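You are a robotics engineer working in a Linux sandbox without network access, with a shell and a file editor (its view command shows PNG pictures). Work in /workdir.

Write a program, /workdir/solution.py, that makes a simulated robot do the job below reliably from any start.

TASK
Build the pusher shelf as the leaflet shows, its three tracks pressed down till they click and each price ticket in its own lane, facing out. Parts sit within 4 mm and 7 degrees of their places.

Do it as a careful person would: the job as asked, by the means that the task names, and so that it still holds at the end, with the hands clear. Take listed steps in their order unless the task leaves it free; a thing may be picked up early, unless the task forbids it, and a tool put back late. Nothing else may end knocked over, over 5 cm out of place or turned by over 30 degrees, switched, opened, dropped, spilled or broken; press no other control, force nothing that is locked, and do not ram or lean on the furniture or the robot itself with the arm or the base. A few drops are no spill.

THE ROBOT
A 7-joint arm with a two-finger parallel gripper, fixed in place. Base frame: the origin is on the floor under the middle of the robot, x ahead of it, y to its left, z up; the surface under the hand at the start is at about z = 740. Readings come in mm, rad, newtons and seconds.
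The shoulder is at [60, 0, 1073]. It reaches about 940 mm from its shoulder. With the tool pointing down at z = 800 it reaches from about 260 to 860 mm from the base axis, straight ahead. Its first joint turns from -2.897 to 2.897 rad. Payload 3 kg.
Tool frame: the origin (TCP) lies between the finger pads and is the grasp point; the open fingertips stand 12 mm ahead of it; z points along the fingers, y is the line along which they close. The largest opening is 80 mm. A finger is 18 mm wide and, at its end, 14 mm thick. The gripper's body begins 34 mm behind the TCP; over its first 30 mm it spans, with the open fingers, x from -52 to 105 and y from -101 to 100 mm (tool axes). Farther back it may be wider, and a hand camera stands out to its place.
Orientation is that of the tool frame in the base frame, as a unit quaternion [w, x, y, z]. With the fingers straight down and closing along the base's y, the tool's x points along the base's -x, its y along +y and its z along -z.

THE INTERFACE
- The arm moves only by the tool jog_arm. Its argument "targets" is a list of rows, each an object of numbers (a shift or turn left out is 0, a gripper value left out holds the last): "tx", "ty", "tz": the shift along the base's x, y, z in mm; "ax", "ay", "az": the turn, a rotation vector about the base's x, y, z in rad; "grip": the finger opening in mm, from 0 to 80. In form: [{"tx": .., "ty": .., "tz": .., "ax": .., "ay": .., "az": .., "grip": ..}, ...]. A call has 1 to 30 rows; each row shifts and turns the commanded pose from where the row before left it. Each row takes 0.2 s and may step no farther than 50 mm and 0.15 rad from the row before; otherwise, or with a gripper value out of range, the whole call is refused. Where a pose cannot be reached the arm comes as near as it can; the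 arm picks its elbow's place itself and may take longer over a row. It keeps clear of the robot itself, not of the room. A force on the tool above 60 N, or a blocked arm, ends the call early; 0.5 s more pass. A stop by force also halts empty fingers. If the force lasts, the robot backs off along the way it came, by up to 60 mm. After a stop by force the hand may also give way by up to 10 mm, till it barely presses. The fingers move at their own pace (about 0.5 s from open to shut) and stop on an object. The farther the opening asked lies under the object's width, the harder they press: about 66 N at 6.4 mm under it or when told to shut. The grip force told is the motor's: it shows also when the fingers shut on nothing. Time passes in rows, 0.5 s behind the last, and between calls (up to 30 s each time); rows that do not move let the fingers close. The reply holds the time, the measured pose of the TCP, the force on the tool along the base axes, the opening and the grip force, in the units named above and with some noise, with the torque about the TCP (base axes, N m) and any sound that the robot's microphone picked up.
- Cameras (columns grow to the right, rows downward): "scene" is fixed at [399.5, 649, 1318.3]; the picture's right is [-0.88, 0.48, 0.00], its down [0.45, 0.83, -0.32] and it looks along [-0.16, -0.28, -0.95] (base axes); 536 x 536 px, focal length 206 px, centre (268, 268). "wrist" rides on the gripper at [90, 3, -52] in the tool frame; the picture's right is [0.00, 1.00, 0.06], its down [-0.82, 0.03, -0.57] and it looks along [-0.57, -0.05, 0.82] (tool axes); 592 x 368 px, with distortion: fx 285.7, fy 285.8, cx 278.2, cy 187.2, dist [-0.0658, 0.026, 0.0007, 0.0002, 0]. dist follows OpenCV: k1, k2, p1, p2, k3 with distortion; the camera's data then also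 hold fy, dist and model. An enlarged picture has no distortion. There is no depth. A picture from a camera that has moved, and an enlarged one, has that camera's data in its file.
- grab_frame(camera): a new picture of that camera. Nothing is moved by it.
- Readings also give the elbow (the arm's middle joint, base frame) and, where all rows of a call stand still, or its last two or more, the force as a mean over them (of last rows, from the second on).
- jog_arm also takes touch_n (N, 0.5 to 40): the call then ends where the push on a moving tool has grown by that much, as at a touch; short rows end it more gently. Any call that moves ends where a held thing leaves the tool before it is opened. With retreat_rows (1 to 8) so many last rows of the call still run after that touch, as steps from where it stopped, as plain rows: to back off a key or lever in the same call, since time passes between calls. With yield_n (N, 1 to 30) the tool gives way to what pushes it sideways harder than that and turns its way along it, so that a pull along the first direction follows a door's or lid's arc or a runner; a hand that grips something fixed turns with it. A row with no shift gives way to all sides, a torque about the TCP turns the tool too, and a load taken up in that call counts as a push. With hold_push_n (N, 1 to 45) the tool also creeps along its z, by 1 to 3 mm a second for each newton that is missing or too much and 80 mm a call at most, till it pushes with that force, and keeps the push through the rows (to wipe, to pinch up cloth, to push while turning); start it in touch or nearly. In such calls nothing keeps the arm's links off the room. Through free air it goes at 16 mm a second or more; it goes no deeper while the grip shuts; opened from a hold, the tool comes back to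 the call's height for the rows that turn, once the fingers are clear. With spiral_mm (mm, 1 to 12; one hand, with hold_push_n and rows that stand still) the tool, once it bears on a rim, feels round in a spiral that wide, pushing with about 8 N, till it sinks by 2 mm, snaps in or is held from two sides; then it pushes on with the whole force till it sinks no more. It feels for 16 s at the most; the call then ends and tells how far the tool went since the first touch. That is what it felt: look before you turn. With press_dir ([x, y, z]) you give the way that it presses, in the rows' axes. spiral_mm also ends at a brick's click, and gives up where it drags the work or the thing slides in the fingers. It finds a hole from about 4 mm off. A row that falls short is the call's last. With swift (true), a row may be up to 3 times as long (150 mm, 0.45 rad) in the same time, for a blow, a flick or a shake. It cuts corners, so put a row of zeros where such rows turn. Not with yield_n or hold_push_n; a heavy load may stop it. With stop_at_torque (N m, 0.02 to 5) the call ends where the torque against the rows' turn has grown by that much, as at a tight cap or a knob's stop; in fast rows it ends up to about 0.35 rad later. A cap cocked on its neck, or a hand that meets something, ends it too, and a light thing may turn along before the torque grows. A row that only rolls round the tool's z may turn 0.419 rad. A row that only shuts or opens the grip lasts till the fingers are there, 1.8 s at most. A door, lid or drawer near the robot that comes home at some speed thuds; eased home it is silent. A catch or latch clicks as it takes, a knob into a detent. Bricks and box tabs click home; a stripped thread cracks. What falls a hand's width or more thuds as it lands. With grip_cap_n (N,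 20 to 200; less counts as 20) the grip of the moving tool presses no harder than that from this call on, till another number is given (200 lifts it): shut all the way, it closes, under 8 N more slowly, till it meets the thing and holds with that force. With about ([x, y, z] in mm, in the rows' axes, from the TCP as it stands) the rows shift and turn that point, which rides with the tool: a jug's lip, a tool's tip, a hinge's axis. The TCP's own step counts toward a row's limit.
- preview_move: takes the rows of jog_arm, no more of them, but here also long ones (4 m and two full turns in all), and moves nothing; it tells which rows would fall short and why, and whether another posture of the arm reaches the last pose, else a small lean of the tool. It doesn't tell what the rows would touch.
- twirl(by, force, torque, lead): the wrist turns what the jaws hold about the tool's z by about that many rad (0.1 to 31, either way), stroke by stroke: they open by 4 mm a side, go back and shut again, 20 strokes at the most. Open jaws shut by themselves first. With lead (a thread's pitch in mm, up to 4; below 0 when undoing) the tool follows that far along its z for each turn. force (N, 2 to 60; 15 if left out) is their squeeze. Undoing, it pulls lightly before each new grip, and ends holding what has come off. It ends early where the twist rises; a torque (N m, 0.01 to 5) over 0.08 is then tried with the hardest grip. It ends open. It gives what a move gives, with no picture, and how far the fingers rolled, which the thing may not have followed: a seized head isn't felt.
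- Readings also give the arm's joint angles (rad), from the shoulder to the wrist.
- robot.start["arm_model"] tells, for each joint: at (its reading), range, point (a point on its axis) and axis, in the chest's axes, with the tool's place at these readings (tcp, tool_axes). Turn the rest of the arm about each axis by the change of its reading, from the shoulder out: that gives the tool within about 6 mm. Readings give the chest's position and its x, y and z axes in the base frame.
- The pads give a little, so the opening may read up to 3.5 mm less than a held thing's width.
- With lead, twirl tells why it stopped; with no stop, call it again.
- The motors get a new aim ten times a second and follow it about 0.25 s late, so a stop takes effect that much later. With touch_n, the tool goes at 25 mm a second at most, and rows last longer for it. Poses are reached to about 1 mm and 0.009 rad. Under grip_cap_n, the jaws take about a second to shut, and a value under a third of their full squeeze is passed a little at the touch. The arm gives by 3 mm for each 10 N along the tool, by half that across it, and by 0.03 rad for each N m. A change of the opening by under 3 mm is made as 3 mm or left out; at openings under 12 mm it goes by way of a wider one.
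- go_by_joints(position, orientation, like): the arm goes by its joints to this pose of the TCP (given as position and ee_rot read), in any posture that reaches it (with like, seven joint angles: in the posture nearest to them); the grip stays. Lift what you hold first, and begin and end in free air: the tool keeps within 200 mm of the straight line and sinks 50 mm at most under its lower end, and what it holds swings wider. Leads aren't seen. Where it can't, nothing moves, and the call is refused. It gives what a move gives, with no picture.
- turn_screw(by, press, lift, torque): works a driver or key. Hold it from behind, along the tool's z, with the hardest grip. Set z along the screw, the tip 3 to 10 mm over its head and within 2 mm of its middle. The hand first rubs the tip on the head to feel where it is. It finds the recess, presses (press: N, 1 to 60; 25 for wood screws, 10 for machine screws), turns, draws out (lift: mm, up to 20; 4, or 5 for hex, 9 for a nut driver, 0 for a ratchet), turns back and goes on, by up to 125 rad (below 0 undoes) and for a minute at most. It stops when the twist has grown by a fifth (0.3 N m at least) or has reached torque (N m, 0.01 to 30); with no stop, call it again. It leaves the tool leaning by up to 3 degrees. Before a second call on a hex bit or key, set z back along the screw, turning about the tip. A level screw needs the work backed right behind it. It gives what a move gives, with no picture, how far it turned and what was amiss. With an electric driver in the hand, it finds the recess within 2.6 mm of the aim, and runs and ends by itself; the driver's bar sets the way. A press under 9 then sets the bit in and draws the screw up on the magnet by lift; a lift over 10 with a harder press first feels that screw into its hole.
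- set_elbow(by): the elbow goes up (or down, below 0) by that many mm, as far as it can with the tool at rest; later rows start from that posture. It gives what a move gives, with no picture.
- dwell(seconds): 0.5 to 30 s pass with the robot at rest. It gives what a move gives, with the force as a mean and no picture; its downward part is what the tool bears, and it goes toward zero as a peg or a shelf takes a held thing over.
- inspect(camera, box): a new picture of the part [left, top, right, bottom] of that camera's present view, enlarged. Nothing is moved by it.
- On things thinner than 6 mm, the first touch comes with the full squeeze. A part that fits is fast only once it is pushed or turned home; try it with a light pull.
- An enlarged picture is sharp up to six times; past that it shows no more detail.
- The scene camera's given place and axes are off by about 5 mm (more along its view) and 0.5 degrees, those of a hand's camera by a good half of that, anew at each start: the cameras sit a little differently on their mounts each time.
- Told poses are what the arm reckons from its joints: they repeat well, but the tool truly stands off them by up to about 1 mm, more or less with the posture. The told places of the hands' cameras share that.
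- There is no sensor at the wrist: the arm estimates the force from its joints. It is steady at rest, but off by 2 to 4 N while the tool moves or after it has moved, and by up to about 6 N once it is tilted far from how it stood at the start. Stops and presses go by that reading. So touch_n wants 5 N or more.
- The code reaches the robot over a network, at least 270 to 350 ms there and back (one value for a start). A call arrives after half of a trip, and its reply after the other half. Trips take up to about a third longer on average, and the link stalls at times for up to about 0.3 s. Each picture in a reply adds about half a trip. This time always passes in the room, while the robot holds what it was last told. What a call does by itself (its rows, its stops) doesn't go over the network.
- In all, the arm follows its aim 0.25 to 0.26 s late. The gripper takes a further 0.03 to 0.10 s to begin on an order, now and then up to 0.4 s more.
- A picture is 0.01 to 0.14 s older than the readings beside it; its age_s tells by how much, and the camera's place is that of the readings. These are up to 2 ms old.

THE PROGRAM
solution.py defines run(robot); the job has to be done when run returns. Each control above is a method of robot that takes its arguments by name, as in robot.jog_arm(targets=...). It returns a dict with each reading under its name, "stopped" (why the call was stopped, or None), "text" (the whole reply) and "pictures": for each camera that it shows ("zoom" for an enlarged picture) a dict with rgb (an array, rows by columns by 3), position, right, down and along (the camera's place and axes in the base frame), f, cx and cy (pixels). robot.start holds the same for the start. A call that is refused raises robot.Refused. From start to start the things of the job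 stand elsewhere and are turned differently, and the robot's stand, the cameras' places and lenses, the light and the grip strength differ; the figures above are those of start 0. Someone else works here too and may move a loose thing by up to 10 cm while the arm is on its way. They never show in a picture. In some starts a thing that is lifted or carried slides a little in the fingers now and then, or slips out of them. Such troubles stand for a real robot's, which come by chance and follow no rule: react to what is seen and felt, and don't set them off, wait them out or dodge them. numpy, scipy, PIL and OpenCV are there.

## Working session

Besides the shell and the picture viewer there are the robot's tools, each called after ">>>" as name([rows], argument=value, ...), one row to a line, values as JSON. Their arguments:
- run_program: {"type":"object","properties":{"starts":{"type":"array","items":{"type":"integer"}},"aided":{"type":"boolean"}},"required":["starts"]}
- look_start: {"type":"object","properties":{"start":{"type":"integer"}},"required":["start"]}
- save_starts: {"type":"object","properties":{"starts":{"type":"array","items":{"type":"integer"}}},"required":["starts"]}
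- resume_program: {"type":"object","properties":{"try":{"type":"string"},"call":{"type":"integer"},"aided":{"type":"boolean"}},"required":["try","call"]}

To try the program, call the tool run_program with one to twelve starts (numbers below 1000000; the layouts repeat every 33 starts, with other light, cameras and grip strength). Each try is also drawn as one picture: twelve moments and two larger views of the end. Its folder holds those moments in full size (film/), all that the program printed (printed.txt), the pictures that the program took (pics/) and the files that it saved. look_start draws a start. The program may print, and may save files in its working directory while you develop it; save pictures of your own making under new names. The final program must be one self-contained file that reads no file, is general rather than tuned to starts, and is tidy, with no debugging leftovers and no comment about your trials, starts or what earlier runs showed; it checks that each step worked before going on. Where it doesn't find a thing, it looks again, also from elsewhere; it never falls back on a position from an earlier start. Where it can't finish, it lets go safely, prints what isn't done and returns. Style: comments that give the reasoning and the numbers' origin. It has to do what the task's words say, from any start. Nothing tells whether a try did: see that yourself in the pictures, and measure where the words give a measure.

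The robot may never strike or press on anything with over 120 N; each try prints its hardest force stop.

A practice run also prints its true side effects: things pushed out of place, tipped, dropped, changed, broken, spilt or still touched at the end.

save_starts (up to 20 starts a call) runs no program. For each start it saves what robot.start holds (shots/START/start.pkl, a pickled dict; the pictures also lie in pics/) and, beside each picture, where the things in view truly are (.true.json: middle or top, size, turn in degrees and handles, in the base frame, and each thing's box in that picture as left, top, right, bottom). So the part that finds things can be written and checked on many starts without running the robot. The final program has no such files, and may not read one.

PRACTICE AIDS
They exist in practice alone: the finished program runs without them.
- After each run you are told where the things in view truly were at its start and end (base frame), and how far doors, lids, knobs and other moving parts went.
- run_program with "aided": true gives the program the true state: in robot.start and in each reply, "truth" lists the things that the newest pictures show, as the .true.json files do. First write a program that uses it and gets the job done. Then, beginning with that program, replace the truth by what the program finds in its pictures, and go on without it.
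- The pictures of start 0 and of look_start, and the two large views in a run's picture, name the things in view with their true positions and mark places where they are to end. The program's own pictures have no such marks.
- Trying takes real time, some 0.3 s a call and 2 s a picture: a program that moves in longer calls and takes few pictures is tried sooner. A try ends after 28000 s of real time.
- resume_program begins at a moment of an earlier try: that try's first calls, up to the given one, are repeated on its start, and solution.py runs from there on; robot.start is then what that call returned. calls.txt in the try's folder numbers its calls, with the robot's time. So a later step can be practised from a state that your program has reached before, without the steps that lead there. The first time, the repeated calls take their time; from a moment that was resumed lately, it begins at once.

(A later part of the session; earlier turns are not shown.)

```bash
cd /workdir && cat src/c_fit.py src/d_find.py
```

```text
# ----------------------------------------------------------------------------
# Pictures, and fitting a shape's edges to them
# ----------------------------------------------------------------------------

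class View:
    """A picture without distortion, and the camera that took it.

    `mounts` maps each camera to the correction of its told pose. It is shared by
    all views, so that a calibration also improves the pictures taken before it.
    `screens` are the (shape, pose) pairs of the robot that were in the way.
    """

    def __init__(self, picture, camera, mounts, screens=()):
        self.rgb = np.asarray(picture["rgb"], np.float32)
        # On a log scale an edge counts the same in light and in shade; the 25
        # grey levels keep the grain of black things from counting as edges.
        self.log = np.log(cv2.GaussianBlur(self.rgb, (0, 0), 0.6) + 25)
        self.f = picture["f"]
        self.centre = np.array([picture["cx"], picture["cy"]]) - 0.5
        self.size = np.array(self.rgb.shape[1::-1])
        axes = np.column_stack([picture["right"], picture["down"], picture["along"]])
        self.told = pose(picture["position"], Rotation.from_matrix(axes).as_matrix())
        self.camera, self.mounts, self.screens = camera, mounts, list(screens)

    @property
    def pose(self):
        return self.told @ self.mounts[self.camera]

    @property
    def eye(self):
        return self.pose[:3, 3]

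    def project(self, points):
        local = carry(inv(self.pose), points)
        pixels = self.centre + self.f * local[..., :2] / np.maximum(local[..., 2:], 1.0)
        return np.where(local[..., 2:] > 1.0, pixels, -1e4)

    def inside(self, pixels, border=2):
        return np.all((pixels >= border) & (pixels <= self.size - 1 - border), axis=-1)

    def sees(self, points, others=()):
        """Which points lie in the picture with nothing known in front of them."""
        seen = self.inside(self.project(points))
        eye = self.eye
        rays = unit(points - eye)
        for shape, T in [*self.screens, *others]:
            near = seen & (norm(np.cross(rays, carry(T, shape.centre) - eye)) < shape.radius + 2)
            if near.any():
                back = inv(T)
                seen[near] = ~shape.hides(carry(back, points[near]), carry(back, eye), 0.6)
        return seen

    def colours(self, points):
        return sample(self.rgb, self.project(points))


def sample(image, pixels):
    """The image at any array of (column, row) places."""
    flat = pixels.reshape(-1, 2).astype(np.float32)
    # OpenCV takes maps of under 32768 rows and columns only.
    grid = np.pad(flat, ((0, 1024 - len(flat) % 1024), (0, 0))).reshape(-1, 1024, 2)
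    values = cv2.remap(image, grid, None, cv2.INTER_LINEAR, borderMode=cv2.BORDER_REPLICATE)
    return values.reshape(-1, *image.shape[2:])[:len(flat)].reshape(pixels.shape[:-1] + image.shape[2:])


def visible_edges(shape, T, eye):
    """The edge pieces that show from the eye (base frame), and how much each counts."""
    a, b, n1, n2 = shape.edges.transpose(1, 0, 2)
    eye = carry(inv(T), eye)
    sight = unit(eye - (a + b) / 2)
    face1, face2 = np.sum(sight * n1, 1), np.sum(sight * n2, 1)
    if shape.marked:
        weight = 1.0 * (face1 > 0.03)
    else:
        # An outline nearly always shows, a sharp crease mostly, a blunt one hardly.
        crease = (face1 > 0) & (face2 > 0) & (np.sum(n1 * n2, 1) < 0.5)
        weight = 1.0 * ((face1 > 0) != (face2 > 0)) + 0.5 * crease
        for share in (0.2, 0.8):
            weight[shape.hides(a + share * (b - a), eye, -0.15)] = 0
    edges = shape.edges[weight > 0] @ T[:3, :3].T
    edges[:, :2] += T[:3, 3]
    return edges, weight[weight > 0]


class EdgeScan:
    """For each visible edge piece of a shape, the picture's edges that run beside it.

    middle: the piece's middle; across: the direction across it in the picture;
    gain: pixels that it moves that way for each mm along the base's axes;
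    offsets, strengths: where the strongest edges lie (pixels), and how clear (0 to 1).
    """
    KEPT = 6

    def __init__(self, shape, T, view, reach, others=()):
        edges, weight = visible_edges(shape, T, view.eye)
        a, b = edges[:, 0], edges[:, 1]
        length = norm(view.project(b) - view.project(a))
        keep = (length > 2) & view.sees(0.85 * a + 0.15 * b, others) & view.sees(0.15 * a + 0.85 * b, others)
        edges, a, b = edges[keep], a[keep], b[keep]
        self.view = view
        self.weight = weight[keep] * np.minimum(length[keep] / 8, 1) * np.minimum(norm(b - a) / 8, 1)
        self.middle = (a + b) / 2
        self.pixel = view.project(self.middle)
        along = view.project(b) - view.project(a)
        self.across = unit(along) @ [[0, 1], [-1, 0]]
        moves = view.project(self.middle[:, None] + 0.1 * np.eye(3)) - self.pixel[:, None]
        self.gain = 10 * np.sum(moves * self.across[:, None], 2)
        self.offsets = self.strengths = np.zeros((0, self.KEPT))
        if len(edges):
            to_black = np.sign(np.sum(self.gain * edges[:, 3], 1)) if shape.marked else None
            self._scan(along, min(int(reach * np.median(norm(self.gain))) + 5, 70), to_black)

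    def _scan(self, along, half, to_black):
        steps = np.arange(-half, half + 0.1, 0.5)
        places = (self.pixel[:, None, None] + steps[:, None, None] * self.across[:, None, None]
                  + np.linspace(-0.38, 0.38, 7)[:, None] * along[:, None, None])
        # The mean along the piece takes out grain, and edges that only cross it.
        profile = sample(self.view.log, places).mean(2)
        slope = profile[:, 2:] - profile[:, :-2]
        if to_black is None:
            slope, faint = norm(slope) / np.sqrt(3), 0.015
        else:
            slope, faint = np.maximum(-slope.mean(2) * to_black[:, None], 0), 0.08
        before, here, after = slope[:, :-2], slope[:, 1:-1], slope[:, 2:]
        # Sharpening leaves weak echoes within three pixels of a strong edge.
        peak = (here > before) & (here >= after) & (here > 0.3 * maximum_filter1d(here, 13, axis=1))
        strength = np.where(peak, here ** 2 / (here ** 2 + faint ** 2), 0)
        offset = steps[2:-2] + 0.25 * np.clip((after - before) / np.maximum(2 * here - before - after, 1e-6), -1, 1)
        best = np.argsort(-strength, axis=1)[:, :self.KEPT]
        self.offsets = np.take_along_axis(offset, best, 1)
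        self.strengths = np.take_along_axis(strength, best, 1)


def match_edges(moved, offsets, strengths, tolerance):
    """For pieces moved by so many pixels: the best edge's offset, and how well it agrees."""
    agreement = strengths / (1 + ((offsets - moved[..., None]) / tolerance[:, None]) ** 2) ** 2
    best = agreement.argmax(-1)
    return offsets[np.arange(len(offsets)), best], agreement.max(-1)


class Fit:
    """A pose, the share of its visible edges that the pictures bear out, and their amount."""

    def __init__(self, T, quality=0.0, amount=0.0):
        self.pose, self.quality, self.amount = T, quality, amount


def fit(shape, guess, views, spread, others=(), frame=None):
    """The pose near the guess at which the shape's edges lie on the pictures' edges.

    spread: how far off the guess may be, as (mm, mm, mm, deg, deg, deg) along and
    about the axes of `frame` (by default the base's axes at the shape's centre).
    Parallel edges make many local optima, so the first round starts from a cloud
    of poses; two more rounds polish its winner.
    """
    if frame is None:
        frame = pose(carry(guess, shape.centre))
    spread = np.r_[spread[:3], np.radians(spread[3:])]
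    lever = shape.radius + norm(carry(guess, shape.centre) - frame[:3, 3])
    cloud = np.random.default_rng(0).normal(0, 0.7, (500, 6))
    cloud[0] = 0
    state, result = np.zeros(6), Fit(guess)
    for reach, starts in ((1.5 * (spread[:3].max() + lever * spread[3:].max()), cloud), (1, cloud[:1]), (0, cloud[:1])):
        scans = [EdgeScan(shape, result.pose, view, reach, others) for view in views]
        middle, gain, weight, offsets, strengths = (
            np.concatenate([getattr(s, name) for s in scans]).astype(np.float32)
            for name in ("middle", "gain", "weight", "offsets", "strengths"))
        if weight.sum() < 2:
            return Fit(guess)
        gain = gain @ frame[:3, :3]
        slope = (np.c_[gain, np.cross(carry(inv(frame), middle), gain)] * spread).astype(np.float32)
        # Edges are good to about a pixel, shapes and camera poses to half a mm.
        fine = np.hypot(1.3, 0.8 * norm(gain)).astype(np.float32)
        steps = starts.astype(np.float32)
        rough = np.hypot(fine, 0.5 * norm(slope)) if len(steps) > 1 else 1.5 * fine
        scores = match_edges(steps @ slope.T, offsets, strengths, rough)[1] @ weight
        steps = steps[np.argsort(-scores)[:40]]
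        for tolerance in np.geomspace(rough, fine, 6):
            aims, agreement = match_edges(steps @ slope.T, offsets, strengths, tolerance)
            trust = 3 * weight * agreement / tolerance ** 2
            normal = (slope.T * trust[:, None]) @ slope + np.eye(6)
            steps = np.linalg.solve(normal, ((trust * aims) @ slope - state)[..., None])[..., 0]
        scores = match_edges(steps @ slope.T, offsets, strengths, fine)[1] @ weight
        best = np.argmax(scores - 0.5 * norm(state + steps) ** 2)
        state = state + steps[best]
        result = Fit(frame @ from_twist(state * spread) @ inv(frame) @ guess,
                     scores[best] / weight.sum(), weight.sum())
    return result


def guess_pan(view, height):
    """Where the pan's pattern of white rails on black best matches a picture: (pose, scale)."""
    step = 4.0
    patterns = {}
    for scale in (0.92, 0.97, 1.02, 1.08):
        x, y = np.meshgrid(*[np.arange(-31, 32) * step / scale] * 2)
        white = np.any([abs(y - rail) < RAIL_HALF_WIDTHS[rail] for rail in (FRONT_RAIL, REAR_RAIL, STOP_RAIL)], 0)
        slots = np.any([(abs(x - lane) < 7) & (abs(y - rail) < 12) for lane in LANES for rail in (FRONT_RAIL, REAR_RAIL)], 0)
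        patterns[scale] = cv2.GaussianBlur((white & ~slots).astype(np.float32), (0, 0), 0.8)
    x, y = np.meshgrid(*[np.arange(-1000, 1001, step)] * 2)
    grid = np.dstack([x, y, np.full_like(x, height)])
    grey = view.rgb.mean(2)
    # A little grain, so that a blank patch cannot correlate by chance.
    grain = np.random.default_rng(0).normal(0, 12, x.shape).astype(np.float32)
    found = []
    for yaw in range(0, 360, 5):
        pixels = view.project(carry(turn(Z, yaw), grid))
        flat = np.where(view.inside(pixels), sample(grey, pixels), 128) + grain
        for scale, pattern in patterns.items():
            _, score, _, (column, row) = cv2.minMaxLoc(cv2.matchTemplate(flat, pattern, cv2.TM_CCOEFF_NORMED))
            found.append((score, turn(Z, yaw) @ pose(grid[row + 31, column + 31]), scale))
    return max(found, key=lambda f: f[0])


def calibrate(views, pan, scale, mounts):
    """Solve the pan's pose and scale together with how both cameras really sit.

    The hand has turned and tilted between the views, so an error of the camera's
    mount shows as a pan that seems to move. Each view is first fitted by itself
    to pair the edges, then all pairs are adjusted at once.
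    """
    def unpack(x):
        mounts["wrist"], mounts["scene"] = from_twist(x[5:11]), from_twist(x[11:17])
        return pose(x[:3]) @ turn(Z, x[3]), x[4]

    def misfits(x):
        T, size = unpack(x)
        # The arm's own error, a few tenths of a mm, is free to differ from view to view.
        slack = x[17:].reshape(-1, 3)
        edges = [trust * np.sum((view.project(carry(T, size * points) + loose) - pixels) * across, 1)
                 for (view, points, pixels, across, trust), loose in zip(pairs, slack)]
        return np.concatenate([*edges, x[5:17] / mount_error, slack.ravel() / 0.25])

    mount_error = np.repeat([2.5, 0.004, 5.0, 0.008], 3)    # as the robot's data sheet gives it
    x = np.r_[pan[:3, 3], heading(pan[:, 0]), scale, np.zeros(12 + 3 * len(views))]
    for spread in ((7, 7, 12, 0.4, 0.4, 1.5), (3, 3, 3, 0.2, 0.2, 0.5)):
        pan, scale = unpack(x)
        shape, pairs = pan_shape(scale), []
        for view in views:
            seen = fit(shape, pan, [view], spread)
            scan = EdgeScan(shape, seen.pose, view, 0)
            still = np.zeros(len(scan.middle))
            offsets, agreement = match_edges(still, scan.offsets, scan.strengths, still + 2)
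            pairs.append((view, carry(inv(seen.pose), scan.middle) / scale, scan.pixel + offsets[:, None] * scan.across,
                          scan.across, 2 * np.sqrt(agreement * scan.weight) * (seen.quality > 0.55)))
        x = least_squares(misfits, x, x_scale="jac", max_nfev=12).x
    return unpack(x)
```

```bash
cd /workdir && cat src/e_arm.py src/f_plan.py
```

```text
# ----------------------------------------------------------------------------
# The arm
# ----------------------------------------------------------------------------

DOWN = pose(axes=np.diag([-1.0, 1.0, -1.0]))    # fingers down, camera towards the robot


class Trouble(Exception):
    """A step didn't go as planned."""


class Kinematics:
    """Tells beforehand which poses the arm reaches, and in which posture."""

    def __init__(self, start):
        model = start["arm_model"]
        chest = pose(start["chest position"], np.transpose(start["chest axes"]))
        self.zero = np.array(model["at"])
        self.points = carry(chest, model["point"])
        self.axes = unit(np.array(model["axis"]) @ chest[:3, :3].T)
        self.tool = tool_pose(start)
        self.skew = np.array([np.cross(np.eye(3), axis) for axis in self.axes])
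        self.low, self.high = np.transpose(model["range"]) + [[0.1], [-0.1]]
        # The elbow is straight at 0.47 rad; 0.8 keeps 10 mm of reach in hand.
        self.low[3] = 0.8

    def forward(self, joints):
        """The tool's pose, and each joint's point and axis."""
        a = (joints - self.zero)[:, None, None]
        turns = np.eye(3) + np.sin(a) * self.skew + (1 - np.cos(a)) * self.skew @ self.skew
        R, t, points, axes = np.eye(3), np.zeros(3), [], []
        for point, axis, step in zip(self.points, self.axes, turns):
            points.append(R @ point + t)
            axes.append(R @ axis)
            R = R @ step
            t = points[-1] - R @ point
        return pose(t, R) @ self.tool, np.array(points), np.array(axes)

    def solve(self, T, seed=None):
        """Joint angles for a tool pose with the elbow up, or None."""
        if seed is None:
            bearing = np.radians(heading(T[:3, 3] - 200 * T[:3, 2] - self.points[0]))
            middle = (self.low[6] + self.high[6]) / 2
            roll = bearing - np.radians(heading(np.cross(T[:3, 1], Z) - T[:3, 0]))
            seed = [bearing, 0.3, 0, 1.9, 0, 1.0, middle + (roll - middle + np.pi) % (2 * np.pi) - np.pi]
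        joints = np.clip(seed, self.low, self.high)
        weights = np.repeat([1 / 300, 1], 3)
        last = np.inf
        for count in range(40):
            tool, points, axes = self.forward(joints)
            error = weights * twist_between(tool, T)
            if norm(error) < 0.001:
                return joints
            if count > 6 and norm(error) > 0.97 * last:
                return None
            last = norm(error)
            jacobian = (weights * np.c_[np.cross(axes, tool[:3, 3] - points), axes]).T
            # The shoulder's twist is used sparingly, a joint at its limit not at all.
            ease = np.array([1, 1, 0.2, 1, 1, 1, 1])
            for _ in range(2):
                step = ease * (jacobian.T @ np.linalg.solve(jacobian * ease @ jacobian.T + 0.001 * np.eye(6), error))
                ease[((joints <= self.low) & (step < 0)) | ((joints >= self.high) & (step > 0))] = 0
            joints = np.clip(joints + step / max(1, 2 * abs(step).max()), self.low, self.high)
        return None


def tool_pose(reply):
    return pose(reply["position"], Rotation.from_quat(np.roll(reply["ee_rot"], -1)).as_matrix())


@functools.lru_cache(None)
def fingers(opening):
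    """The two fingers in the tool frame: a pad 18 mm square, and a shank that steps outward."""
    inner = opening / 2
    solids = [box(9, (inner, inner + 14), (-6, 12)),
              np.vstack([box(9, (inner + 8, inner + 14), (-6, -5.9)), box(10.5, (inner + 11, inner + 26), (-34, -22))])]
    return Shape(solids + [s * (1, -1, 1) for s in solids])


def hand_shape(lens):
    """The hand behind the fingers: body, the black box on its back, wrist, camera and its stalk."""
    camera = carry(lens, box(15, 15, (-30, -3)))
    return Shape([np.vstack([box(20, 101, (-40, -34)), box(32, 104, (-130, -92))]),
                  box((-53, -28), 17, (-82, -45)), box(45, (-90, 45), (-160, -108)), camera,
                  np.vstack([box((28, 32), 6, (-100, -88)), camera.mean(0) + box(2, 6, 6)])])


class Arm:
    """The robot's controls, and its latest readings."""

    def __init__(self, robot):
        self.robot = robot
        self.note(robot.start)
        self.kinematics = Kinematics(robot.start)
        self.shoulder = self.kinematics.points[0]
        self.cameras = robot.start["pictures"]
        self.mounts = {"wrist": np.eye(4), "scene": np.eye(4)}
        self.lens = inv(self.tool) @ View(self.cameras["wrist"], "wrist", self.mounts).told
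        self.hand = hand_shape(self.lens)
        self.first_view = View(self.cameras["scene"], "scene", self.mounts)

    def note(self, reply):
        self.reply = reply
        self.tool = tool_pose(reply)
        self.joints = np.array(reply["joint angles"])
        self.opening = reply["gripper_width"]
        self.force = np.array(reply["ft_force"])

    def swing(self, T, joints):
        """Go by the joints."""
        quaternion = np.roll(Rotation.from_matrix(T[:3, :3]).as_quat(), 1)
        self.note(self.robot.go_by_joints(position=T[:3, 3].tolist(), orientation=quaternion.tolist(), like=joints.tolist()))

    def glide(self, T, step=30.0, **options):
        """Go straight, by `step` mm a row. Tells whether nothing stopped the tool."""
        twist = twist_between(self.tool, T)
        count = int(max(norm(twist[:3]) / step, norm(twist[3:]) / 0.1)) + 1
        row = dict(zip(("tx", "ty", "tz", "ax", "ay", "az"), (twist / count).tolist()))
        for done in range(0, count, 30):
            self.note(self.robot.jog_arm(targets=[row] * min(30, count - done), **options))
            if self.reply["stopped"]:
                return False
        return True

    def grip(self, opening):
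        self.note(self.robot.jog_arm(targets=[{"grip": float(np.clip(opening, 0, 80))}]))

    def picture(self, camera="wrist", points=None):
        """A new picture, enlarged on the points if there are any."""
        data = self.cameras[camera]
        size = np.array(data["rgb"].shape[1::-1])
        middle, half = size / 2, size / 2
        if points is not None:
            local = carry(inv(self.tool @ self.lens if camera == "wrist" else self.first_view.pose), points)
            pixels = np.clip((data["cx"], data["cy"]) + data["f"] * local[:, :2] / np.maximum(local[:, 2:], 1), 0, size)
            half = half * np.clip(((np.ptp(pixels, axis=0) + 16) / size).max(), 1 / 6, 1)
            middle = np.clip((pixels.min(0) + pixels.max(0)) / 2, half, size - half)
        reply = self.robot.inspect(camera=camera, box=np.r_[middle - half, middle + half].round().astype(int).tolist())
        return View(reply["pictures"]["zoom"], camera, self.mounts, [(fingers(round(self.opening)), self.tool)])

    def viewpoint(self, target, distance, yaw, tilt):
        """The tool pose from which the camera sees the target clear of the fingers."""
        T = turn(Z, yaw) @ turn(Y, tilt) @ DOWN
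        # The fingertips lie 52 degrees off the tool's z as the camera sees them.
        sight = turn(Y, -28)[:3, 2]
        return pose(target - carry(T, self.lens[:3, 3] + distance * sight)) @ T


# ----------------------------------------------------------------------------
# Grasps, and planning how a part gets to its place
# ----------------------------------------------------------------------------

class Grasp:
    """A tool pose in a part's frame, the width held there, and how much it is disliked."""

    def __init__(self, pad, pointing, closing, width, cost):
        # The middle of the pads lies 3 mm ahead of the TCP.
        self.pose = pose(pad - 3 * pointing, np.column_stack([np.cross(closing, pointing), closing, pointing]))
        self.width, self.cost = width, cost


def grasps_for(kind, scale):
    """All ways to hold a part.

    The tool may lean about the line along which it closes without tilting the
    part. That extends its reach, and turns a part that lies on its side upright.
    """
    grasps = []

    def add(on_face, pointing, closing, width, leans, depth, cost=0.0):
        """Come in through a face of the part, till the pads' foremost corner is `depth` past it."""
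        for lean, side in itertools.product(leans, (1, -1)):
            corner = 9 * (abs(np.cos(np.radians(lean))) + abs(np.sin(np.radians(lean))))
            pad = scale * np.array(on_face, float) + (depth - corner) * pointing
            grasps.append(Grasp(pad, turn(closing, lean)[:3, :3] @ pointing, side * closing, scale * width, cost))

    leans = (0, 12, -12, 24, -24, 36, -36, 48, -48)
    top = SOLIDS[kind][0][:, 2].max()
    if kind == "track":
        for y in (0, 20, -20, 40, -40, -60, -85):
            # Between the rails the fingertips can reach below the bar, over a rail they can't.
            add((0, y, top), -Z, X, 28, leans, scale * top + 4, abs(y) / 50)
            add((0, y, top), -Z, X, 28, leans, scale * top - 2, abs(y) / 50 + 1)
        add((0, SOCKET_Y, SOCKET_TOP), -Z, X, 27.6, leans, 19, 1.5)
        # Only the socket can be held along the track, as it takes to roll the track over.
        socket_depth = scale * (SOCKET_TOP - BAR_TOP) - 1.5
        add((0, SOCKET_Y, SOCKET_TOP), -Z, Y, 21.6, (0, 10, -10, 20, -20, 30, -30, 35, -35, 40, -40, 45, -45, 50, -50, 55, -55,
                                                     70, -70, 90, -90), socket_depth, 2)
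        for side in (1, -1):
            for y in (0, 20, -20, 42, -45):
                add((14 * side, y, top / 2), -side * X, Z, top, leans, 19, abs(y) / 50)
                add((14 * side, y, top / 2), -side * X, Z, top, leans, 13, abs(y) / 50 + 1)
            add((14 * side, -75, (top - PEG) / 2), -side * X, Z, top + PEG, leans, 21, 2)
            add((14 * side, 73, (SOCKET_TOP - PEG) / 2), -side * X, Z, SOCKET_TOP + PEG, leans, 21, 2)
    elif kind == "divider":
        # Its top slopes by 0.21; its weight acts 10 mm ahead of its middle.
        for y in (-10, -35, 15, -60, 40):
            add((0, y, top - 0.21 * (y + 60)), -Z, X, 4, leans[:7], 21, abs(y + 10) / 40)
    else:
        width, thickness, _ = np.ptp(SOLIDS[kind][0], axis=0)
        # Held by its narrow sides, under the rounded corners, a plate faces the hand's camera.
        add((0, 0, top), -Z, X, width, leans, {"paddle": 28, "stop": 25, "ticket": 20}[kind])
        add((0, 0, top), -Z, Y, thickness, leans[:5], 16, 3)
    return grasps


class Part:
    def __init__(self, kind, shape, T, colour=None):
        self.kind, self.shape, self.pose, self.colour = kind, shape, T, colour
        self.place = None   # its place in the pan's frame, once it has been seen to sit there

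    @property
    def body(self):
        return self.shape, self.pose

    @property
    def centre(self):
        return carry(self.pose, self.shape.centre)

    def __str__(self):
        return f"{self.colour} {self.kind}" if self.kind == "ticket" else self.kind


class Bench:
    """What is known to stand on the table."""

    def __init__(self, pan, scale):
        self.pan, self.scale = pan, scale
        self.table = pan[2, 3] - scale * PAN_HEIGHT
        self.pan_shape = pan_shape(scale)
        self.shapes = {kind: Shape(solids, scale) for kind, solids in SOLIDS.items()}
        self.parts, self.fixtures = [], []

    def loose(self, but=None):
        return [part.body for part in self.parts if part is not but]

    def bodies(self, but=None):
        return [(self.pan_shape, self.pan), *self.fixtures, *self.loose(but)]

    def room(self, body, but=None, enough=30.0):
        """How far a body is from the table and from all that stands on it."""
        enough = min(enough, carry(body[1], body[0].corners)[:, 2].min() - self.table)
        for other in self.bodies(but):
            if enough > -2:
                enough = gap(body, other, enough)
        return enough


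class Planner:
    PLAY = 3.0      # the least that the fingers stand off a part, each side

    def __init__(self, arm, bench):
        self.arm, self.bench = arm, bench
        self.grasps = {kind: grasps_for(kind, bench.scale) for kind in PLACES}

    def arm_room(self, joints, but=None):
        """How far the wrist and forearm, taken as balls of 55 mm, are from everything."""
        tool, points, axes = self.arm.kinematics.forward(joints)
        elbow, wrist = points[3], points[5]
        balls = np.array([carry(tool, -207 * Z), wrist + 60 * axes[5], wrist - 60 * axes[5], *np.linspace(wrist, elbow, 6)])
        rooms = [shape.distance(carry(inv(T), balls)).min() for shape, T in self.bench.bodies(but)]
        return min(*rooms, balls[:, 2].min() - self.bench.table) - 55

    def strain(self, part, T, grasp):
        """What it costs to have the hand round the part at pose T; infinite where it can't be.

        Nothing on the table overhangs, so where the hand has room it can also
        come straight down and go straight up.
        """
        tool = T @ grasp.pose
        joints = self.arm.kinematics.solve(tool)
        if joints is None or gap((self.arm.hand, tool), (part.shape, T), 3) < 2:
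            return np.inf
        finger_room = self.bench.room((fingers(round(grasp.width + 2 * self.PLAY)), tool), part, 5)
        if finger_room < 1:
            return np.inf
        hand_room = self.bench.room((self.arm.hand, tool), part, 12)
        if hand_room < 2.5 or self.arm_room(joints, part) < 8:
            return np.inf
        if self.arm.kinematics.solve(shift(z=70) @ tool, joints) is None:
            return np.inf
        slack = min((joints - self.arm.kinematics.low).min(), (self.arm.kinematics.high - joints).min())
        return (5 - finger_room) / 4 + (12 - hand_room) / 5 + 8 * max(0, 0.25 - slack)

    def best_carry(self, part, starts, ends, shunned=()):
        """The cheapest (cost, grasp, start, end) over lists of (pose, cost so far), or None."""
        options = []
        for grasp in self.grasps[part.kind]:
            tilts = [[angle((T @ grasp.pose)[:3, 2], -Z) for T, _ in poses] for poses in (starts, ends)]
            for (i, a), (j, b) in itertools.product(*map(enumerate, tilts)):
                if max(a, b) < 62:
                    cost = grasp.cost + 3 * shunned.count(grasp) + (a / 30) ** 2 + (b / 30) ** 2
                    options.append((cost + starts[i][1] + ends[j][1], grasp, i, j))
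        at_start = functools.cache(lambda i, grasp: self.strain(part, starts[i][0], grasp))
        at_end = functools.cache(lambda j, grasp: self.strain(part, ends[j][0], grasp))
        best = (np.inf,)
        for cost, grasp, i, j in sorted(options, key=lambda option: option[0]):
            if cost < best[0] and cost + at_start(i, grasp) < best[0]:
                total = cost + at_start(i, grasp) + at_end(j, grasp)
                best = min(best, (total, grasp, i, j), key=lambda option: option[0])
        return best if best[0] < np.inf else None

    def rests(self, part, goals):
        """Poses in which a part can be put down to take it anew, as (pose, cost)."""
        if part.kind != "track":
            return [(goal @ turn(Z, 180), 0) for goal, _ in goals]
        # A track lies on both rails, on the flats between their slots: on a side, or on its pegs.
        scale, poses = self.bench.scale, []
        lies = [shift(z=14 * scale) @ turn(Y, roll) @ shift(z=-scale * BAR_TOP / 2) for roll in (90, -90)]
        for x, yaw, lie in itertools.product((-107, -61, -23, 23, 61, 107), (0, 180), [*lies, shift(z=scale * PEG)]):
            T = self.bench.pan @ shift(scale * x, scale * MIDWAY) @ turn(Z, yaw) @ lie
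            if self.bench.room((part.shape, shift(z=6) @ T), part) > 5:
                poses.append((T, yaw / 360))
        return poses

    def next_carry(self, part, goals, shunned):
        """(cost, grasp, pose, number of the goal or None) for the part's next move, or None."""
        here = [(part.pose, 0)]
        direct = self.best_carry(part, here, goals, shunned)
        if direct:
            return direct[0], direct[1], goals[direct[3]][0], direct[3]
        onward = [(T, self.best_carry(part, [(T, cost)], goals)) for T, cost in self.rests(part, goals)]
        rests = [(T, way[0]) for T, way in onward if way]
        first = self.best_carry(part, here, rests, shunned)
        return first and (first[0], first[1], rests[first[3]][0], None)
```

```bash
cd /workdir && cat dev/exp1.py dev/rec.py dev/replay.py dev/viz.py dev/truths.py; cat runs/009_start1/printed.txt | head -150
```

```text
np.set_printoptions(precision=2,suppress=True,linewidth=190)
def tw(A,B): return twist_between(np.eye(4),inv(A)@B)*[1,1,1,57.3,57.3,57.3]
def look(arm, target, distance, yaw, tilt, points=None):
    out = unit((target - arm.shoulder) * (1, 1, 0))
    for lean in (0, 8, 16, 24, 32, 40):
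        T = turn(np.cross(out, Z), lean, target) @ arm.viewpoint(target, distance, heading(out) + yaw, tilt)
        q = arm.kinematics.solve(T)
        if q is not None:
            try: arm.swing(T, q)
            except arm.robot.Refused as e: continue
            return arm.picture('wrist', points)
def truth_parts(truth,bench):
    parts=[]
    for t in truth:
        kind=t['name'].split()[-1]; sh=bench.shapes[kind]
        T=pose(t['centre'])@turn(Z,t['yaw'])@turn(Y,-t['tilt'])@pose(-sh.centre)
        parts.append(Part(kind,sh,T,{'chuck':'red','round':'blue','lean':'green'}.get(t['name'].split()[0])))
    return parts
def run(robot):
    arm = Arm(robot)
    _, pan, scale = guess_pan(arm.first_view, 765)
    c = pan[:3, 3]; corners = carry(pan, box(170, 170, (0, 0)))
    views = [look(arm, c, d, yaw, tilt, corners) for d, yaw, tilt in ((470, 0, 20), (280, -90, 0), (260, 0, 10), (300, 90, 15))]
    _, pan, scale = guess_pan(views[0], 765)
    pan, scale = calibrate(views, pan, scale, arm.mounts); print(scale*210)
    bench=Bench(pan,scale); bench.parts=truth_parts(robot.start['truth'],bench); pl=Planner(arm,bench)
    d0=bench.parts[0]; bench.fixtures=[(bench.shapes['rack'],d0.pose)]+[(bench.shapes['holder'],p.pose) for p in bench.parts if p.kind in('paddle','stop','ticket')]
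    H=bench.table+260
    def at(T,z): return shift(z=z-T[2,3])@T
    def travel(T):
        if arm.tool[2,3]<H-30: arm.glide(at(arm.tool,H))
        arm.swing(at(T,H),arm.kinematics.solve(at(T,H)))
    def say(n): print('   ',n,arm.reply['stopped'],'F',arm.force,'w',arm.opening,arm.reply['finger_force'],[l for l in arm.reply['text'].split('\n') if 'sound' in l or 'click' in l or 'thud' in l])
    for kind in PLACES:
        free=list(range(len(PLACES[kind])))
        for part in sorted([p for p in bench.parts if p.kind==kind],key=lambda p:p.pose[2,2]):
            if part.pose[2,2]<.5:
                vs=[look(arm,part.centre,300,y,0,part.centre+box(110,110,10)) for y in (0,70)]
                fs=[fit(part.shape,part.pose@turn(Y,a,part.shape.centre),vs,(4,4,2,1,1,3),bench.bodies(part)) for a in (0,180)]
                print([f.quality for f in fs]); part.pose=max(fs,key=lambda f:f.quality).pose
            for leg in range(3):
                idx=free if kind!='ticket' else [['red','blue','green'].index(part.colour)]
                t=_time.process_time()
                plan=pl.next_carry(part,[(bench.pan@pose(scale*np.array(PLACES[kind][i])),0) for i in idx],[])
                if not plan: print('no plan',part); break
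                cost,g,dest,gi=plan; tool=part.pose@g.pose; place=inv(bench.pan)@dest
                print(part,'cost %.1f w %.1f'%(cost,g.width),g.pose[:3,3],g.pose[:3,2],gi,'%.1fs'%(_time.process_time()-t))
                travel(tool); arm.grip(max(14,g.width+8)); arm.glide(shift(z=65)@tool)
                f=fit(part.shape,part.pose,[arm.picture('wrist',carry(part.pose,part.shape.corners))],(3,3,.7,.7,.7,2),bench.bodies(part))
                print('    hover %.2f'%f.quality,tw(part.pose,f.pose)); part.pose=f.pose; tool=part.pose@g.pose
                arm.glide(shift(z=35)@tool); arm.glide(tool,5,touch_n=10); e=tw(tool,arm.tool); arm.grip(0); say(f'grip {e}')
                held=inv(arm.tool)@part.pose
                arm.glide(shift(z=20)@arm.tool,4)
                up=shift(z=scale*TAB+6)
                travel(dest@inv(held)); arm.glide(shift(z=50)@dest@inv(held));arm.glide(up@dest@inv(held),8)
                v=arm.picture()
                f=fit(part.shape,arm.tool@held,[v],(3,1,3,1.5,4,1.5),bench.bodies(part),arm.tool)
                print('    inhand %.2f'%f.quality,tw(inv(held),inv(f.pose)@arm.tool),'w',arm.opening); held=inv(arm.tool)@f.pose; part.pose=f.pose
                f=fit(bench.pan_shape,bench.pan,[v],(2,2,.3,.02,.02,.7),bench.loose()); print('    pan %.2f %d'%(f.quality,f.amount),tw(dest,f.pose@place)); dest=f.pose@place
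                aim=dest@inv(held)
                arm.glide(shift(z=scale*TAB+3)@aim); e=tw(shift(z=scale*TAB+3)@aim,arm.tool)
                arm.glide(shift(z=-3)@aim,1.5,touch_n=10); say(f'ins {e} -> {tw(dest,arm.tool@held)}')
                arm.grip(max(14,g.width+7)); arm.glide(shift(z=90)@arm.tool,20)
                v=arm.picture(); part.pose=dest
                f=fit(bench.pan_shape,bench.pan,[v],(2,2,.3,.02,.02,.7),bench.loose()); dest=f.pose@place; bench.pan=f.pose
                f=fit(part.shape,dest,[v],(2,2,5,2,2,2),bench.bodies(part)); print('    placed %.2f'%f.quality,tw(dest,f.pose)); part.pose=f.pose
                if gi is not None:
                    free.remove(idx[gi])
                    if kind=='track':
                        T=dest@shift(z=scale*BAR_TOP+12)@DOWN
                        if arm.kinematics.solve(T) is None: T=T@turn(Z,180)
                        travel(T); arm.grip(0); arm.glide(shift(z=15)@T)
                        for n in (10,20,35):
                            arm.glide(shift(z=-14)@T,1.5,touch_n=n); say(f'press {n} {tw(T,arm.tool)[2]:.1f}')
                        if not free: print(arm.reply['text'])
                        arm.glide(shift(z=60)@T); part.pose=dest
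                    break
    arm.picture('scene')


# ---- development only: records every call for offline replay ----
import pickle as _pickle, time as _time
class _Rec:
    def __init__(s, robot):
        s._r = robot; s.start = robot.start; s.Refused = robot.Refused; s.log = []
    def __getattr__(s, name):
        f = getattr(s._r, name)
        def call(**k):
            try: o = f(**k)
            except s._r.Refused as e:
                s.log.append((name, k, str(e))); raise
            c = dict(o); c['pictures'] = {n: {a: b for a, b in p.items() if a != 'rgb'} for n, p in o.get('pictures', {}).items()}
            s.log.append((name, k, c)); s.last = o
            return o
        return call
_run = run
def run(robot):
    global _REC
    r = _REC = _Rec(robot); t = _time.time(); c = _time.process_time()
    try: _run(r)
    finally:
        _pickle.dump((robot.start, r.log), open('log.pkl', 'wb'))
        print('real %.0f cpu %.0f' % (_time.time() - t, _time.process_time() - c))
import pickle,glob,cv2,numpy as np,re
class End(BaseException): pass
class Replay:
    class Refused(Exception): pass
    def __init__(s,d,stop=None):
        s.start,s.log=pickle.load(open(d+'/log.pkl','rb')); s.i=0; s.dir=d; s.stop=stop
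        fs=sorted((f for f in glob.glob(d+'/pics/*_zoom.png')),key=lambda f:int(f.split('/')[-1].split('_')[0]))
        idx=[i for i,l in enumerate(s.log) if l[0]=='inspect' and not isinstance(l[2],str)]
        s.files=dict(zip(idx,fs[len(fs)-len(idx):]))
    def get(s,i):
        n,k,o=s.log[i]
        if i in s.files:
            o=dict(o); o['pictures']={'zoom':dict(o['pictures']['zoom'],rgb=cv2.imread(s.files[i])[:,:,::-1].copy())}
        return o
    def __getattr__(s,name):
        def call(**k):
            if s.i>=len(s.log) or s.log[s.i][0]!=name or s.i==s.stop: raise End(f'{s.i} {name}')
            o=s.get(s.i); s.i+=1
            if isinstance(o,str): raise s.Refused(o)
            s.last=o
            return o
        return call
import cv2,numpy as np
def overlay(S,view,items,k=2,crop=None,others=()):
    im=cv2.resize(view.rgb[:,:,::-1].astype('u1'),None,fx=k,fy=k,interpolation=cv2.INTER_CUBIC)
    allp=[]
    for it in items:
        shape,T=it[:2]; col=it[2] if len(it)>2 else (0,255,0)
        e,w=S.visible_edges(shape,T,view.eye)
        if not len(e): continue
        ok=view.sees((e[:,0]+e[:,1])/2,others)
        for a,b in zip(view.project(.85*e[ok,0]+.15*e[ok,1]),view.project(.85*e[ok,1]+.15*e[ok,0])):
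            if min(a.min(),b.min())<-2000: continue
            cv2.line(im,tuple((((a+.5)*k-.5)*16).astype(int).tolist()),tuple((((b+.5)*k-.5)*16).astype(int).tolist()),col,1,cv2.LINE_AA,4); allp+=[a*k,b*k]
    if crop and allp:
        lo=np.maximum(np.min(allp,0)-crop,0).astype(int); hi=(np.max(allp,0)+crop).astype(int); im=im[lo[1]:hi[1],lo[0]:hi[0]]
    return im[::-1,::-1].copy() if view.camera=='wrist' else im
def grid(ims,cols,w,h,out,labels=None):
    o=[]
    for n,i in enumerate(ims):
        s=min(w/i.shape[1],h/i.shape[0]); i=cv2.resize(i,(max(1,int(i.shape[1]*s)),max(1,int(i.shape[0]*s))),interpolation=cv2.INTER_AREA if s<1 else cv2.INTER_CUBIC)
        if i.ndim==2: i=np.dstack([i]*3)
        i=np.pad(i,((0,h-i.shape[0]),(0,w-i.shape[1]),(0,0)))
        if labels: cv2.putText(i,str(labels[n]),(3,14),0,.5,(0,0,0),3); cv2.putText(i,str(labels[n]),(3,14),0,.5,(0,255,255),1)
        o.append(i)
    while len(o)%cols: o.append(o[0]*0)
    cv2.imwrite(out,np.vstack([np.hstack(o[i:i+cols]) for i in range(0,len(o),cols)]))
import json,numpy as np,sys
def load(s):
    T={}
    for c in ['scene','wrist']:
        for t in json.load(open(f'shots/{s}/pics/000_{c}.true.json'))['things']:
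            T[(t['name'],tuple(t['centre']))]=t
    return list(T.values())
if __name__=='__main__':
  for s in list(range(37))+[66,67,99]:
    T=load(s)
    sz={}
    for t in T: sz[t['name'].split()[-1][:3]]=tuple(int(x) for x in t['size'])
    print(s,len(T),*sz.values(),'|',*[(tuple(int(x) for x in t['centre']),int(t['yaw']),t['tilt']) for t in T if t['tilt']!=0], 'maxr',int(max(np.hypot(t['centre'][0]-60,t['centre'][1]) for t in T)),'minr',int(min(np.hypot(t['centre'][0]-60,t['centre'][1]) for t in T)), [t['name'] for t in T if t['tilt']!=0 and 'track' not in t['name']])
212.32812402472783
[np.float64(0.7142771063563259), np.float64(0.642274772837915)]
track cost 9.0 w 11.1 [13.16  0.    5.56] [-1.  0.  0.] None 3.8s
    hover 0.82 [-0.02  0.29  0.16 -0.14  0.15  0.07]
    grip [ 0.21 -0.35  0.1  -0.21  0.14 -0.2 ] None F [ 0.1 -0.1  2.1] w 11.6 31.7 []
    inhand 0.81 [ 1.29  0.36  1.46 -0.34 -1.06 -0.15] w 11.6
    pan 0.71 56 [ 0.02 -1.03 -0.83  0.09 -0.   -0.  ]
    ins [-0.49  1.46 -0.68 -0.07  0.27  0.34] -> [ 1.12 -0.82 -0.56  0.14 -0.13  0.64] None F [-1.3 -1.6 13.1] w 11.6 31.6 []
    placed 0.79 [ 9.45 -0.58 -1.73  0.26 -1.26 -0.46]
track cost 6.7 w 21.8 [ 2.3  71.79 27.23] [-0.77  0.   -0.64] 2 0.1s
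    hover 0.59 [ 0.14 -2.09  0.73 -0.1  -0.14 -0.05]
    grip [-0.58  0.74 -0.46 -0.13  0.08 -0.05] None F [ 0.5 -2.1  2. ] w 19.6 32.3 []
    inhand 0.59 [ 0.52 -0.   -0.66 -0.11 -1.03 -0.02] w 19.6
    pan 0.70 69 [-2.92 -0.95  0.97 -0.01  0.   -0.03]
    ins [-0.84  0.39  0.14  0.55  0.23 -0.32] -> [ 0.64  0.61 13.12 -0.32  0.25  0.18] stopped in row 6: the force on the tool changed by as much as was asked; the commanded pose now lies on the row's line, as far along as the tool got F [-1.1 -1.4  2.1] w 19.6 31.9 []
    placed 0.91 [-0.37  0.27  1.7  -0.54  0.1  -0.09]
    press 10 -2.0 stopped in row 13: the force on the tool changed by as much as was asked; the commanded pose now lies on the row's line, as far along as the tool got F [ 0.2 -0.2  1.5] w 0.0 25.3 []
    press 20 -2.0 stopped in row 7: the force on the tool changed by as much as was asked; the commanded pose now lies on the row's line, as far along as the tool got F [-0.8 -0.7  3. ] w 0.0 25.2 []
    press 35 -1.9 stopped in row 11: the force on the tool changed by as much as was asked; the commanded pose now lies on the row's line, as far along as the tool got F [-3.4 -1.1  6. ] w 0.0 25.6 []
track cost 2.0 w 21.8 [ 0.   71.79 24.62] [ 0.  0. -1.] 1 0.2s
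    hover 0.73 [-2.02 -0.23 -0.45  0.22  0.49 -1.04]
    grip [-0.35 -0.46 -1.29 -0.08  0.05 -0.08] None F [-0.3 -0.3  1.3] w 19.6 31.8 []
    inhand 0.77 [-0.33  0.67 -0.1   0.19 -0.94  0.03] w 19.6
    pan 0.79 23 [ 1.34  0.78 -0.38  0.    0.    0.04]
    ins [-0.07 -0.38 -0.18  0.05  0.17 -0.39] -> [-0.18  0.31 11.47 -0.05  0.17  0.23] stopped in row 6: the force on the tool changed by as much as was asked; the commanded pose now lies on the row's line, as far along as the tool got F [-1.4 -1.   1.5] w 19.6 32.1 []
    placed 0.84 [ 0.24 -0.21  0.93 -0.83 -0.36 -0.01]
    press 10 -3.6 stopped in row 12: the force on the tool changed by as much as was asked; the commanded pose now lies on the row's line, as far along as the tool got F [-0.5  0.   0.6] w 0.0 22.5 []
    press 20 -2.6 stopped in row 6: the force on the tool changed by as much as was asked; the commanded pose now lies on the row's line, as far along as the tool got F [-0.6 -0.5  0.7] w 0.0 21.9 []
    press 35 -2.5 stopped in row 12: the force on the tool changed by as much as was asked; the commanded pose now lies on the row's line, as far along as the tool got F [-3.6 -1.5  5.8] w 0.0 21.4 []
track cost 2.2 w 21.8 [ 0.52 71.79 26.  ] [-0.17  0.   -0.98] 0 0.3s
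    hover 0.65 [-1.7  -0.37 -0.97  0.26  0.35 -0.29]
    grip [ 0.27  0.57  0.38 -0.16 -0.12  0.15] None F [-0.7 -0.5  1.6] w 19.6 32.2 []
    inhand 0.88 [-0.24 -0.05  0.23  0.97 -1.04  1.05] w 19.6
    pan 0.68 10 [-0.59 -0.56 -0.09  0.   -0.    0.24]
    ins [ 0.66  0.7   0.6   0.09 -0.08 -0.56] -> [-0.96  0.02 10.79 -0.05 -0.07 -0.01] stopped in row 7: the force on the tool changed by as much as was asked; the commanded pose now lies on the row's line, as far along as the tool got F [-1.5 -0.2  2.3] w 19.6 31.9 []
    placed 0.87 [ 0.03 -0.    1.6  -1.03 -0.27 -0.28]
    press 10 -3.6 stopped in row 12: the force on the tool changed by as much as was asked; the commanded pose now lies on the row's line, as far along as the tool got F [0.  0.  2.4] w 0.0 25.3 []
    press 20 -2.6 stopped in row 7: the force on the tool changed by as much as was asked; the commanded pose now lies on the row's line, as far along as the tool got F [-0.3  0.   2. ] w 0.0 25.2 []
    press 35 -2.5 stopped in row 12: the force on the tool changed by as much as was asked; the commanded pose now lies on the row's line, as far along as the tool got F [-0.7  0.3  3.9] w 0.0 24.4 []
time: 219.7
position: [645.1, 213.2, 789.4]
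ee_rot: [-0.001, 0.626, 0.78, 0.0]
ft_force: [-0.7, 0.3, 3.9]
wrist_torque: [-0.14, -0.06, 0.01]
gripper_width: 0.0
finger_force: 24.4
joint angles: [0.363, 0.651, -0.014, 1.916, 0.017, 0.574, 1.689]
elbow: [301.0, 89.9, 1273.9]
joints allow a turn about the tool's z of: [0.873, -5.934]
chest position: [-0.0, -0.1, 1072.9]
chest axes: [[1.0, 0.0, 0.0001], [0.0, 1.0, 0.0], [-0.0001, 0.0, 1.0]]
stopped in row 12: the force on the tool changed by as much as was asked; the commanded pose now lies on the row's line, as far along as the tool got
paddle cost 0.0 w 52.2 [ 0.    0.   44.36] [ 0.  0. -1.] 0 0.0s
    hover 0.60 [-1.7  -3.34 -0.24  0.16  0.2   0.45]
    grip [ 0.06 -0.4  -0.55 -0.03  0.12 -0.19] None F [ 0.  -0.4  3.4] w 51.9 31.8 []
    inhand 0.78 [-0.27 -0.19 -2.33  0.4  -0.27  0.61] w 51.9
    pan 0.76 13 [ 0.53 -0.73 -0.11 -0.   -0.   -0.04]
    ins [-0.8  -0.39  0.3  -0.19  0.51 -0.13] -> [ 0.37  0.66 11.04 -0.19 -0.07 -0.33] stopped in row 8: the force on the tool changed by as much as was asked; the commanded pose now lies on the row's line, as far along as the tool got F [-0.9 -0.7  2.6] w 51.9 31.6 []
    placed 0.25 [ 0.47 -0.96 -5.06  0.01  0.89 -0.09]
paddle cost 0.0 w 52.2 [ 0.    0.   44.36] [ 0.  0. -1.] 0 0.0s
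    hover 0.60 [-0.44  3.39 -0.3  -0.07  0.11 -0.55]
    grip [-0.65 -0.25 -0.1  -0.22  0.06 -0.1 ] None F [-0.9 -0.1  0. ] w 51.9 31.4 []
    inhand 0.86 [ 2.56 -0.29 -3.45  0.14  1.13 -0.2 ] w 51.9
    pan 0.76 20 [ 0.71  1.24 -0.21 -0.   -0.    0.05]
    ins [-0.95  0.02  0.35  0.18  0.09 -0.18] -> [ 0.36 -0.57  7.35 -0.01  0.31  0.07] stopped in row 10: the force on the tool changed by as much as was asked; the commanded pose now lies on the row's line, as far along as the tool got F [-2.9 -0.2  1.3] w 51.9 31.9 []
    placed 0.90 [-0.22 -0.83 -2.41 -1.   -0.75 -0.26]
paddle cost 0.0 w 52.2 [ 0.    0.   44.36] [ 0.  0. -1.] 0 0.0s
    hover 0.58 [-0.52  3.87 -0.36 -0.18  0.03 -0.8 ]
    grip [-0.06  0.97  1.44  0.23 -0.01 -0.01] None F [-0.7  0.4  0.8] w 52.2 32.1 []
    inhand 0.88 [ 4.1  -0.65 -4.05  0.22  0.37  0.19] w 52.2
    pan 0.77 18 [-0.37  2.15 -0.06 -0.    0.    0.01]
    ins [ 0.04  0.46  0.52  0.31  0.1  -0.06] -> [ 0.56 -0.15  8.21  0.09  0.2   0.17] stopped in row 9: the force on the tool changed by as much as was asked; the commanded pose now lies on the row's line, as far along as the tool got F [-1.5 -1.5  2.1] w 52.2 32.2 []
    placed 0.91 [-0.18 -1.61 -4.08 -0.5  -0.2   0.79]
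divider cost 0.0 w 4.0 [  0.   -10.11  61.17] [ 0.  0. -1.] 0 0.0s
    hover 0.90 [ 0.04  0.13  0.03  0.06  0.01 -0.17]
    grip [-0.82  0.13 -0.49  0.35 -0.14 -0.23] None F [-1.3  1.2  1.2] w 4.1 32.7 []
    inhand 0.96 [ 0.01  0.09 -0.07  0.02  0.06  0.05] w 4.1
    pan 0.74 27 [ 0.24 -0.45  0.29 -0.   -0.   -0.05]
    ins [ 0.79  0.18  0.16 -0.13  0.11 -0.26] -> [-0.08  0.13  2.44 -0.11 -0.11  0.26] stopped in row 12: the force on the tool changed by as much as was asked; the commanded pose now lies on the row's line, as far along as the tool got F [-0.4 -0.3  0.9] w 4.1 32.4 []
    placed 0.87 [-0.02 -0.42  5.21 -0.39 -0.03  0.07]
divider cost 0.0 w 4.0 [  0.   -10.11  61.17] [ 0.  0. -1.] 0 0.0s
    hover 0.91 [ 0.49  0.1   0.04  0.03  0.   -0.24]
    grip [-0.63 -0.26  0.52 -0.57 -0.09 -0.17] None F [-0.1  0.4  1. ] w 4.1 31.9 []
    inhand 0.96 [-0.12  0.75  0.48  0.29  0.31 -0.06] w 4.1
    pan 0.73 24 [-0.48  1.06  0.08 -0.    0.   -0.01]
    ins [-0.21  0.06 -0.17  0.03  0.01  0.27] -> [-0.44  0.33  3.04 -0.32  0.18 -0.04] stopped in row 12: the force on the tool changed by as much as was asked; the commanded pose now lies on the row's line, as far along as the tool got F [0.3 0.4 0.6] w 4.1 32.8 []
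    placed 0.89 [-0.12 -0.4   5.99 -0.42 -0.07 -0.13]
divider cost 0.0 w 4.0 [  0.   -10.11  61.17] [ 0.  0. -1.] 0 0.0s
    hover 0.88 [ 0.3   0.24  0.05  0.06  0.02 -0.14]
    grip [ 0.31  0.73  0.13 -0.27  0.15  0.15] None F [-0.5 -0.7  0.4] w 4.1 31.6 []
    inhand 0.96 [-0.02  0.52 -0.03  0.2   0.25 -0.08] w 4.1
    pan 0.67 14 [-0.48  0.73 -0.04  0.    0.    0.07]
    ins [-0.28 -0.03 -0.71 -0.2   0.05  0.02] -> [-0.16  0.54  2.47 -0.37  0.19 -0.02] stopped in row 13: the force on the tool changed by as much as was asked; the commanded pose now lies on the row's line, as far along as the tool got F [-0.7 -0.3 -0.3] w 4.1 32.1 []
    placed 0.91 [ 0.17 -0.43  5.5  -0.43  0.05  0.09]
divider cost 0.0 w 4.0 [  0.   -10.11  61.17] [ 0.  0. -1.] 0 0.0s
    hover 0.96 [ 0.69 -0.21  0.02 -0.08  0.14 -0.2 ]
    grip [ 0.28  0.37  0.42  0.14 -0.08 -0.13] None F [ 0.4 -0.2  1.8] w 4.1 32.5 []
    inhand 0.94 [ 0.3   0.17 -2.16  0.25 -0.2  -0.09] w 4.1
    pan 0.95 11 [-0.25  1.07 -0.05  0.   -0.    0.12]
    ins [ 0.3  -0.61  0.75 -0.16  0.28  0.01] -> [-0.53  0.1   0.36 -0.09 -0.2   0.23] None F [-2.6 -1.7  5.5] w 4.1 32.2 []
    placed 0.93 [-0.2  -0.78  1.43 -0.5  -0.04  0.11]
stop cost 4.4 w 4.9 [ 0.62  0.   47.96] [-0.21  0.   -0.98] 2 0.2s
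    hover 0.82 [ 0.51  0.52 -0.04 -0.06  0.01 -0.61]
    grip [ 0.14 -0.06  0.64 -0.21 -0.25  0.25] None F [-0.4  1.1  1.4] w 4.4 32.0 []
    inhand 0.93 [-1.49  0.26 -0.84  0.37 -1.23 -0.18] w 4.4
    pan 0.97 9 [ 0.05 -0.34 -0.01  0.    0.    0.03]
    ins [ 0.18 -0.14 -0.67  0.11  0.34  0.15] -> [ 2.3   0.26  2.15  0.19 -0.52 -0.35] stopped in row 13: the force on the tool changed by as much as was asked; the commanded pose now lies on the row's line, as far along as the tool got F [ 1.6 -2.3  0.5] w 4.4 32.3 []
    placed 0.85 [ 0.02 -0.74  0.14 -0.78  0.02  0.9 ]
stop cost 4.1 w 4.9 [ 0.    0.   46.35] [ 0.  0. -1.] 1 0.1s
    hover 0.88 [-0.64 -1.27 -0.03 -0.02  0.   -0.12]
    grip [ 0.2  -0.35  0.06  0.28 -0.34 -0.12] None F [-1.4  0.1  1.1] w 4.4 31.5 []
    inhand 0.80 [-1.35  0.51 -0.21  0.25 -0.    0.42] w 4.2
    pan 0.95 17 [ 0.64 -0.2  -0.02  0.   -0.   -0.1 ]
    ins [ 0.4   0.06 -0.44 -0.03  0.08 -0.53] -> [-0.49 -0.08  7.66 -0.24 -0.13 -0.04] stopped in row 10: the force on the tool changed by as much as was asked; the commanded pose now lies on the row's line, as far along as the tool got F [0.6 0.5 2. ] w 4.2 32.1 []
    placed 0.84 [ 0.16 -0.02 -0.23 -0.29  0.01 -0.95]
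stop cost 4.2 w 4.9 [ 0.    0.   46.35] [ 0.  0. -1.] 0 0.1s
    hover 0.93 [ 2.54 -0.79 -0.17 -0.12  0.   -0.08]
    grip [-0.3   0.48  0.72  0.11 -0.16 -0.17] None F [-0.8 -0.1  1.5] w 4.4 31.6 []
    inhand 0.64 [-1.36 -0.43 -0.3  -0.92 -0.88 -0.4 ] w 0.0
    pan 0.96 10 [ 1.04 -0.43 -0.02  0.   -0.    0.07]
    ins [-0.24  0.38 -0.32  0.39  0.12  0.25] -> [ 0.29 -0.54 -3.33 -0.13 -0.4  -0.25] None F [-0.3 -0.4  1.7] w 0.0 23.7 []
    placed 0.70 [ 0.14  4.82  0.33  0.32 -0.01  1.  ]
red ticket cost 0.3 w 58.0 [ 0.   -0.62 27.88] [ 0.    0.21 -0.98] 0 0.0s
    hover 0.74 [-1.53 -3.55 -0.34  0.07  0.1  -0.43]
    grip [ 0.05 -0.28  0.31 -0.05  0.14  0.14] None F [ 0.3 -0.2  1.5] w 58.0 32.6 []
    inhand 0.88 [ 0.9   0.99  2.12 -0.52  1.19 -0.37] w 5.8
    pan 0.16 9 [ 0.06 -0.36 -0.01  0.   -0.    0.06]
    ins [-0.02  0.26 -0.11 -0.2  -0.12  0.05] -> [-0.09 -0.04 -2.26 -0.26 -0.1  -0.04] None F [-0.3 -0.5  3.1] w 0.0 23.4 []
    placed 0.77 [ 2.08 -0.14 -5.08  0.15  0.51  0.49]
no plan blue ticket
green ticket cost 0.3 w 58.0 [ 0.   -0.62 27.88] [ 0.    0.21 -0.98] 0 0.0s
    hover 0.62 [-0.63 -0.36 -0.16  0.05  0.21 -1.67]
    grip [ 0.14 -0.14  0.69 -0.21 -0.01 -0.17] None F [-0.7 -0.5  1.1] w 58.7 31.6 []
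    inhand 0.87 [-1.43 -0.46 -3.6  -0.16  3.19  0.54] w 58.7
    pan 0.39 7 [-0.71 -3.33 -0.15  0.   -0.   -0.  ]
    ins [0.6  0.56 0.66 0.2  0.13 0.09] -> [-0.05  0.26 10.48 -0.12 -0.07 -0.11] stopped in row 7: the force on the tool changed by as much as was asked; the commanded pose now lies on the row's line, as far along as the tool got F [-0.5 -0.5  1.7] w 58.7 31.8 []
    placed 0.59 [ 0.12  1.07 -3.96 -0.11  0.28 -0.2 ]
real 471 cpu 13
```

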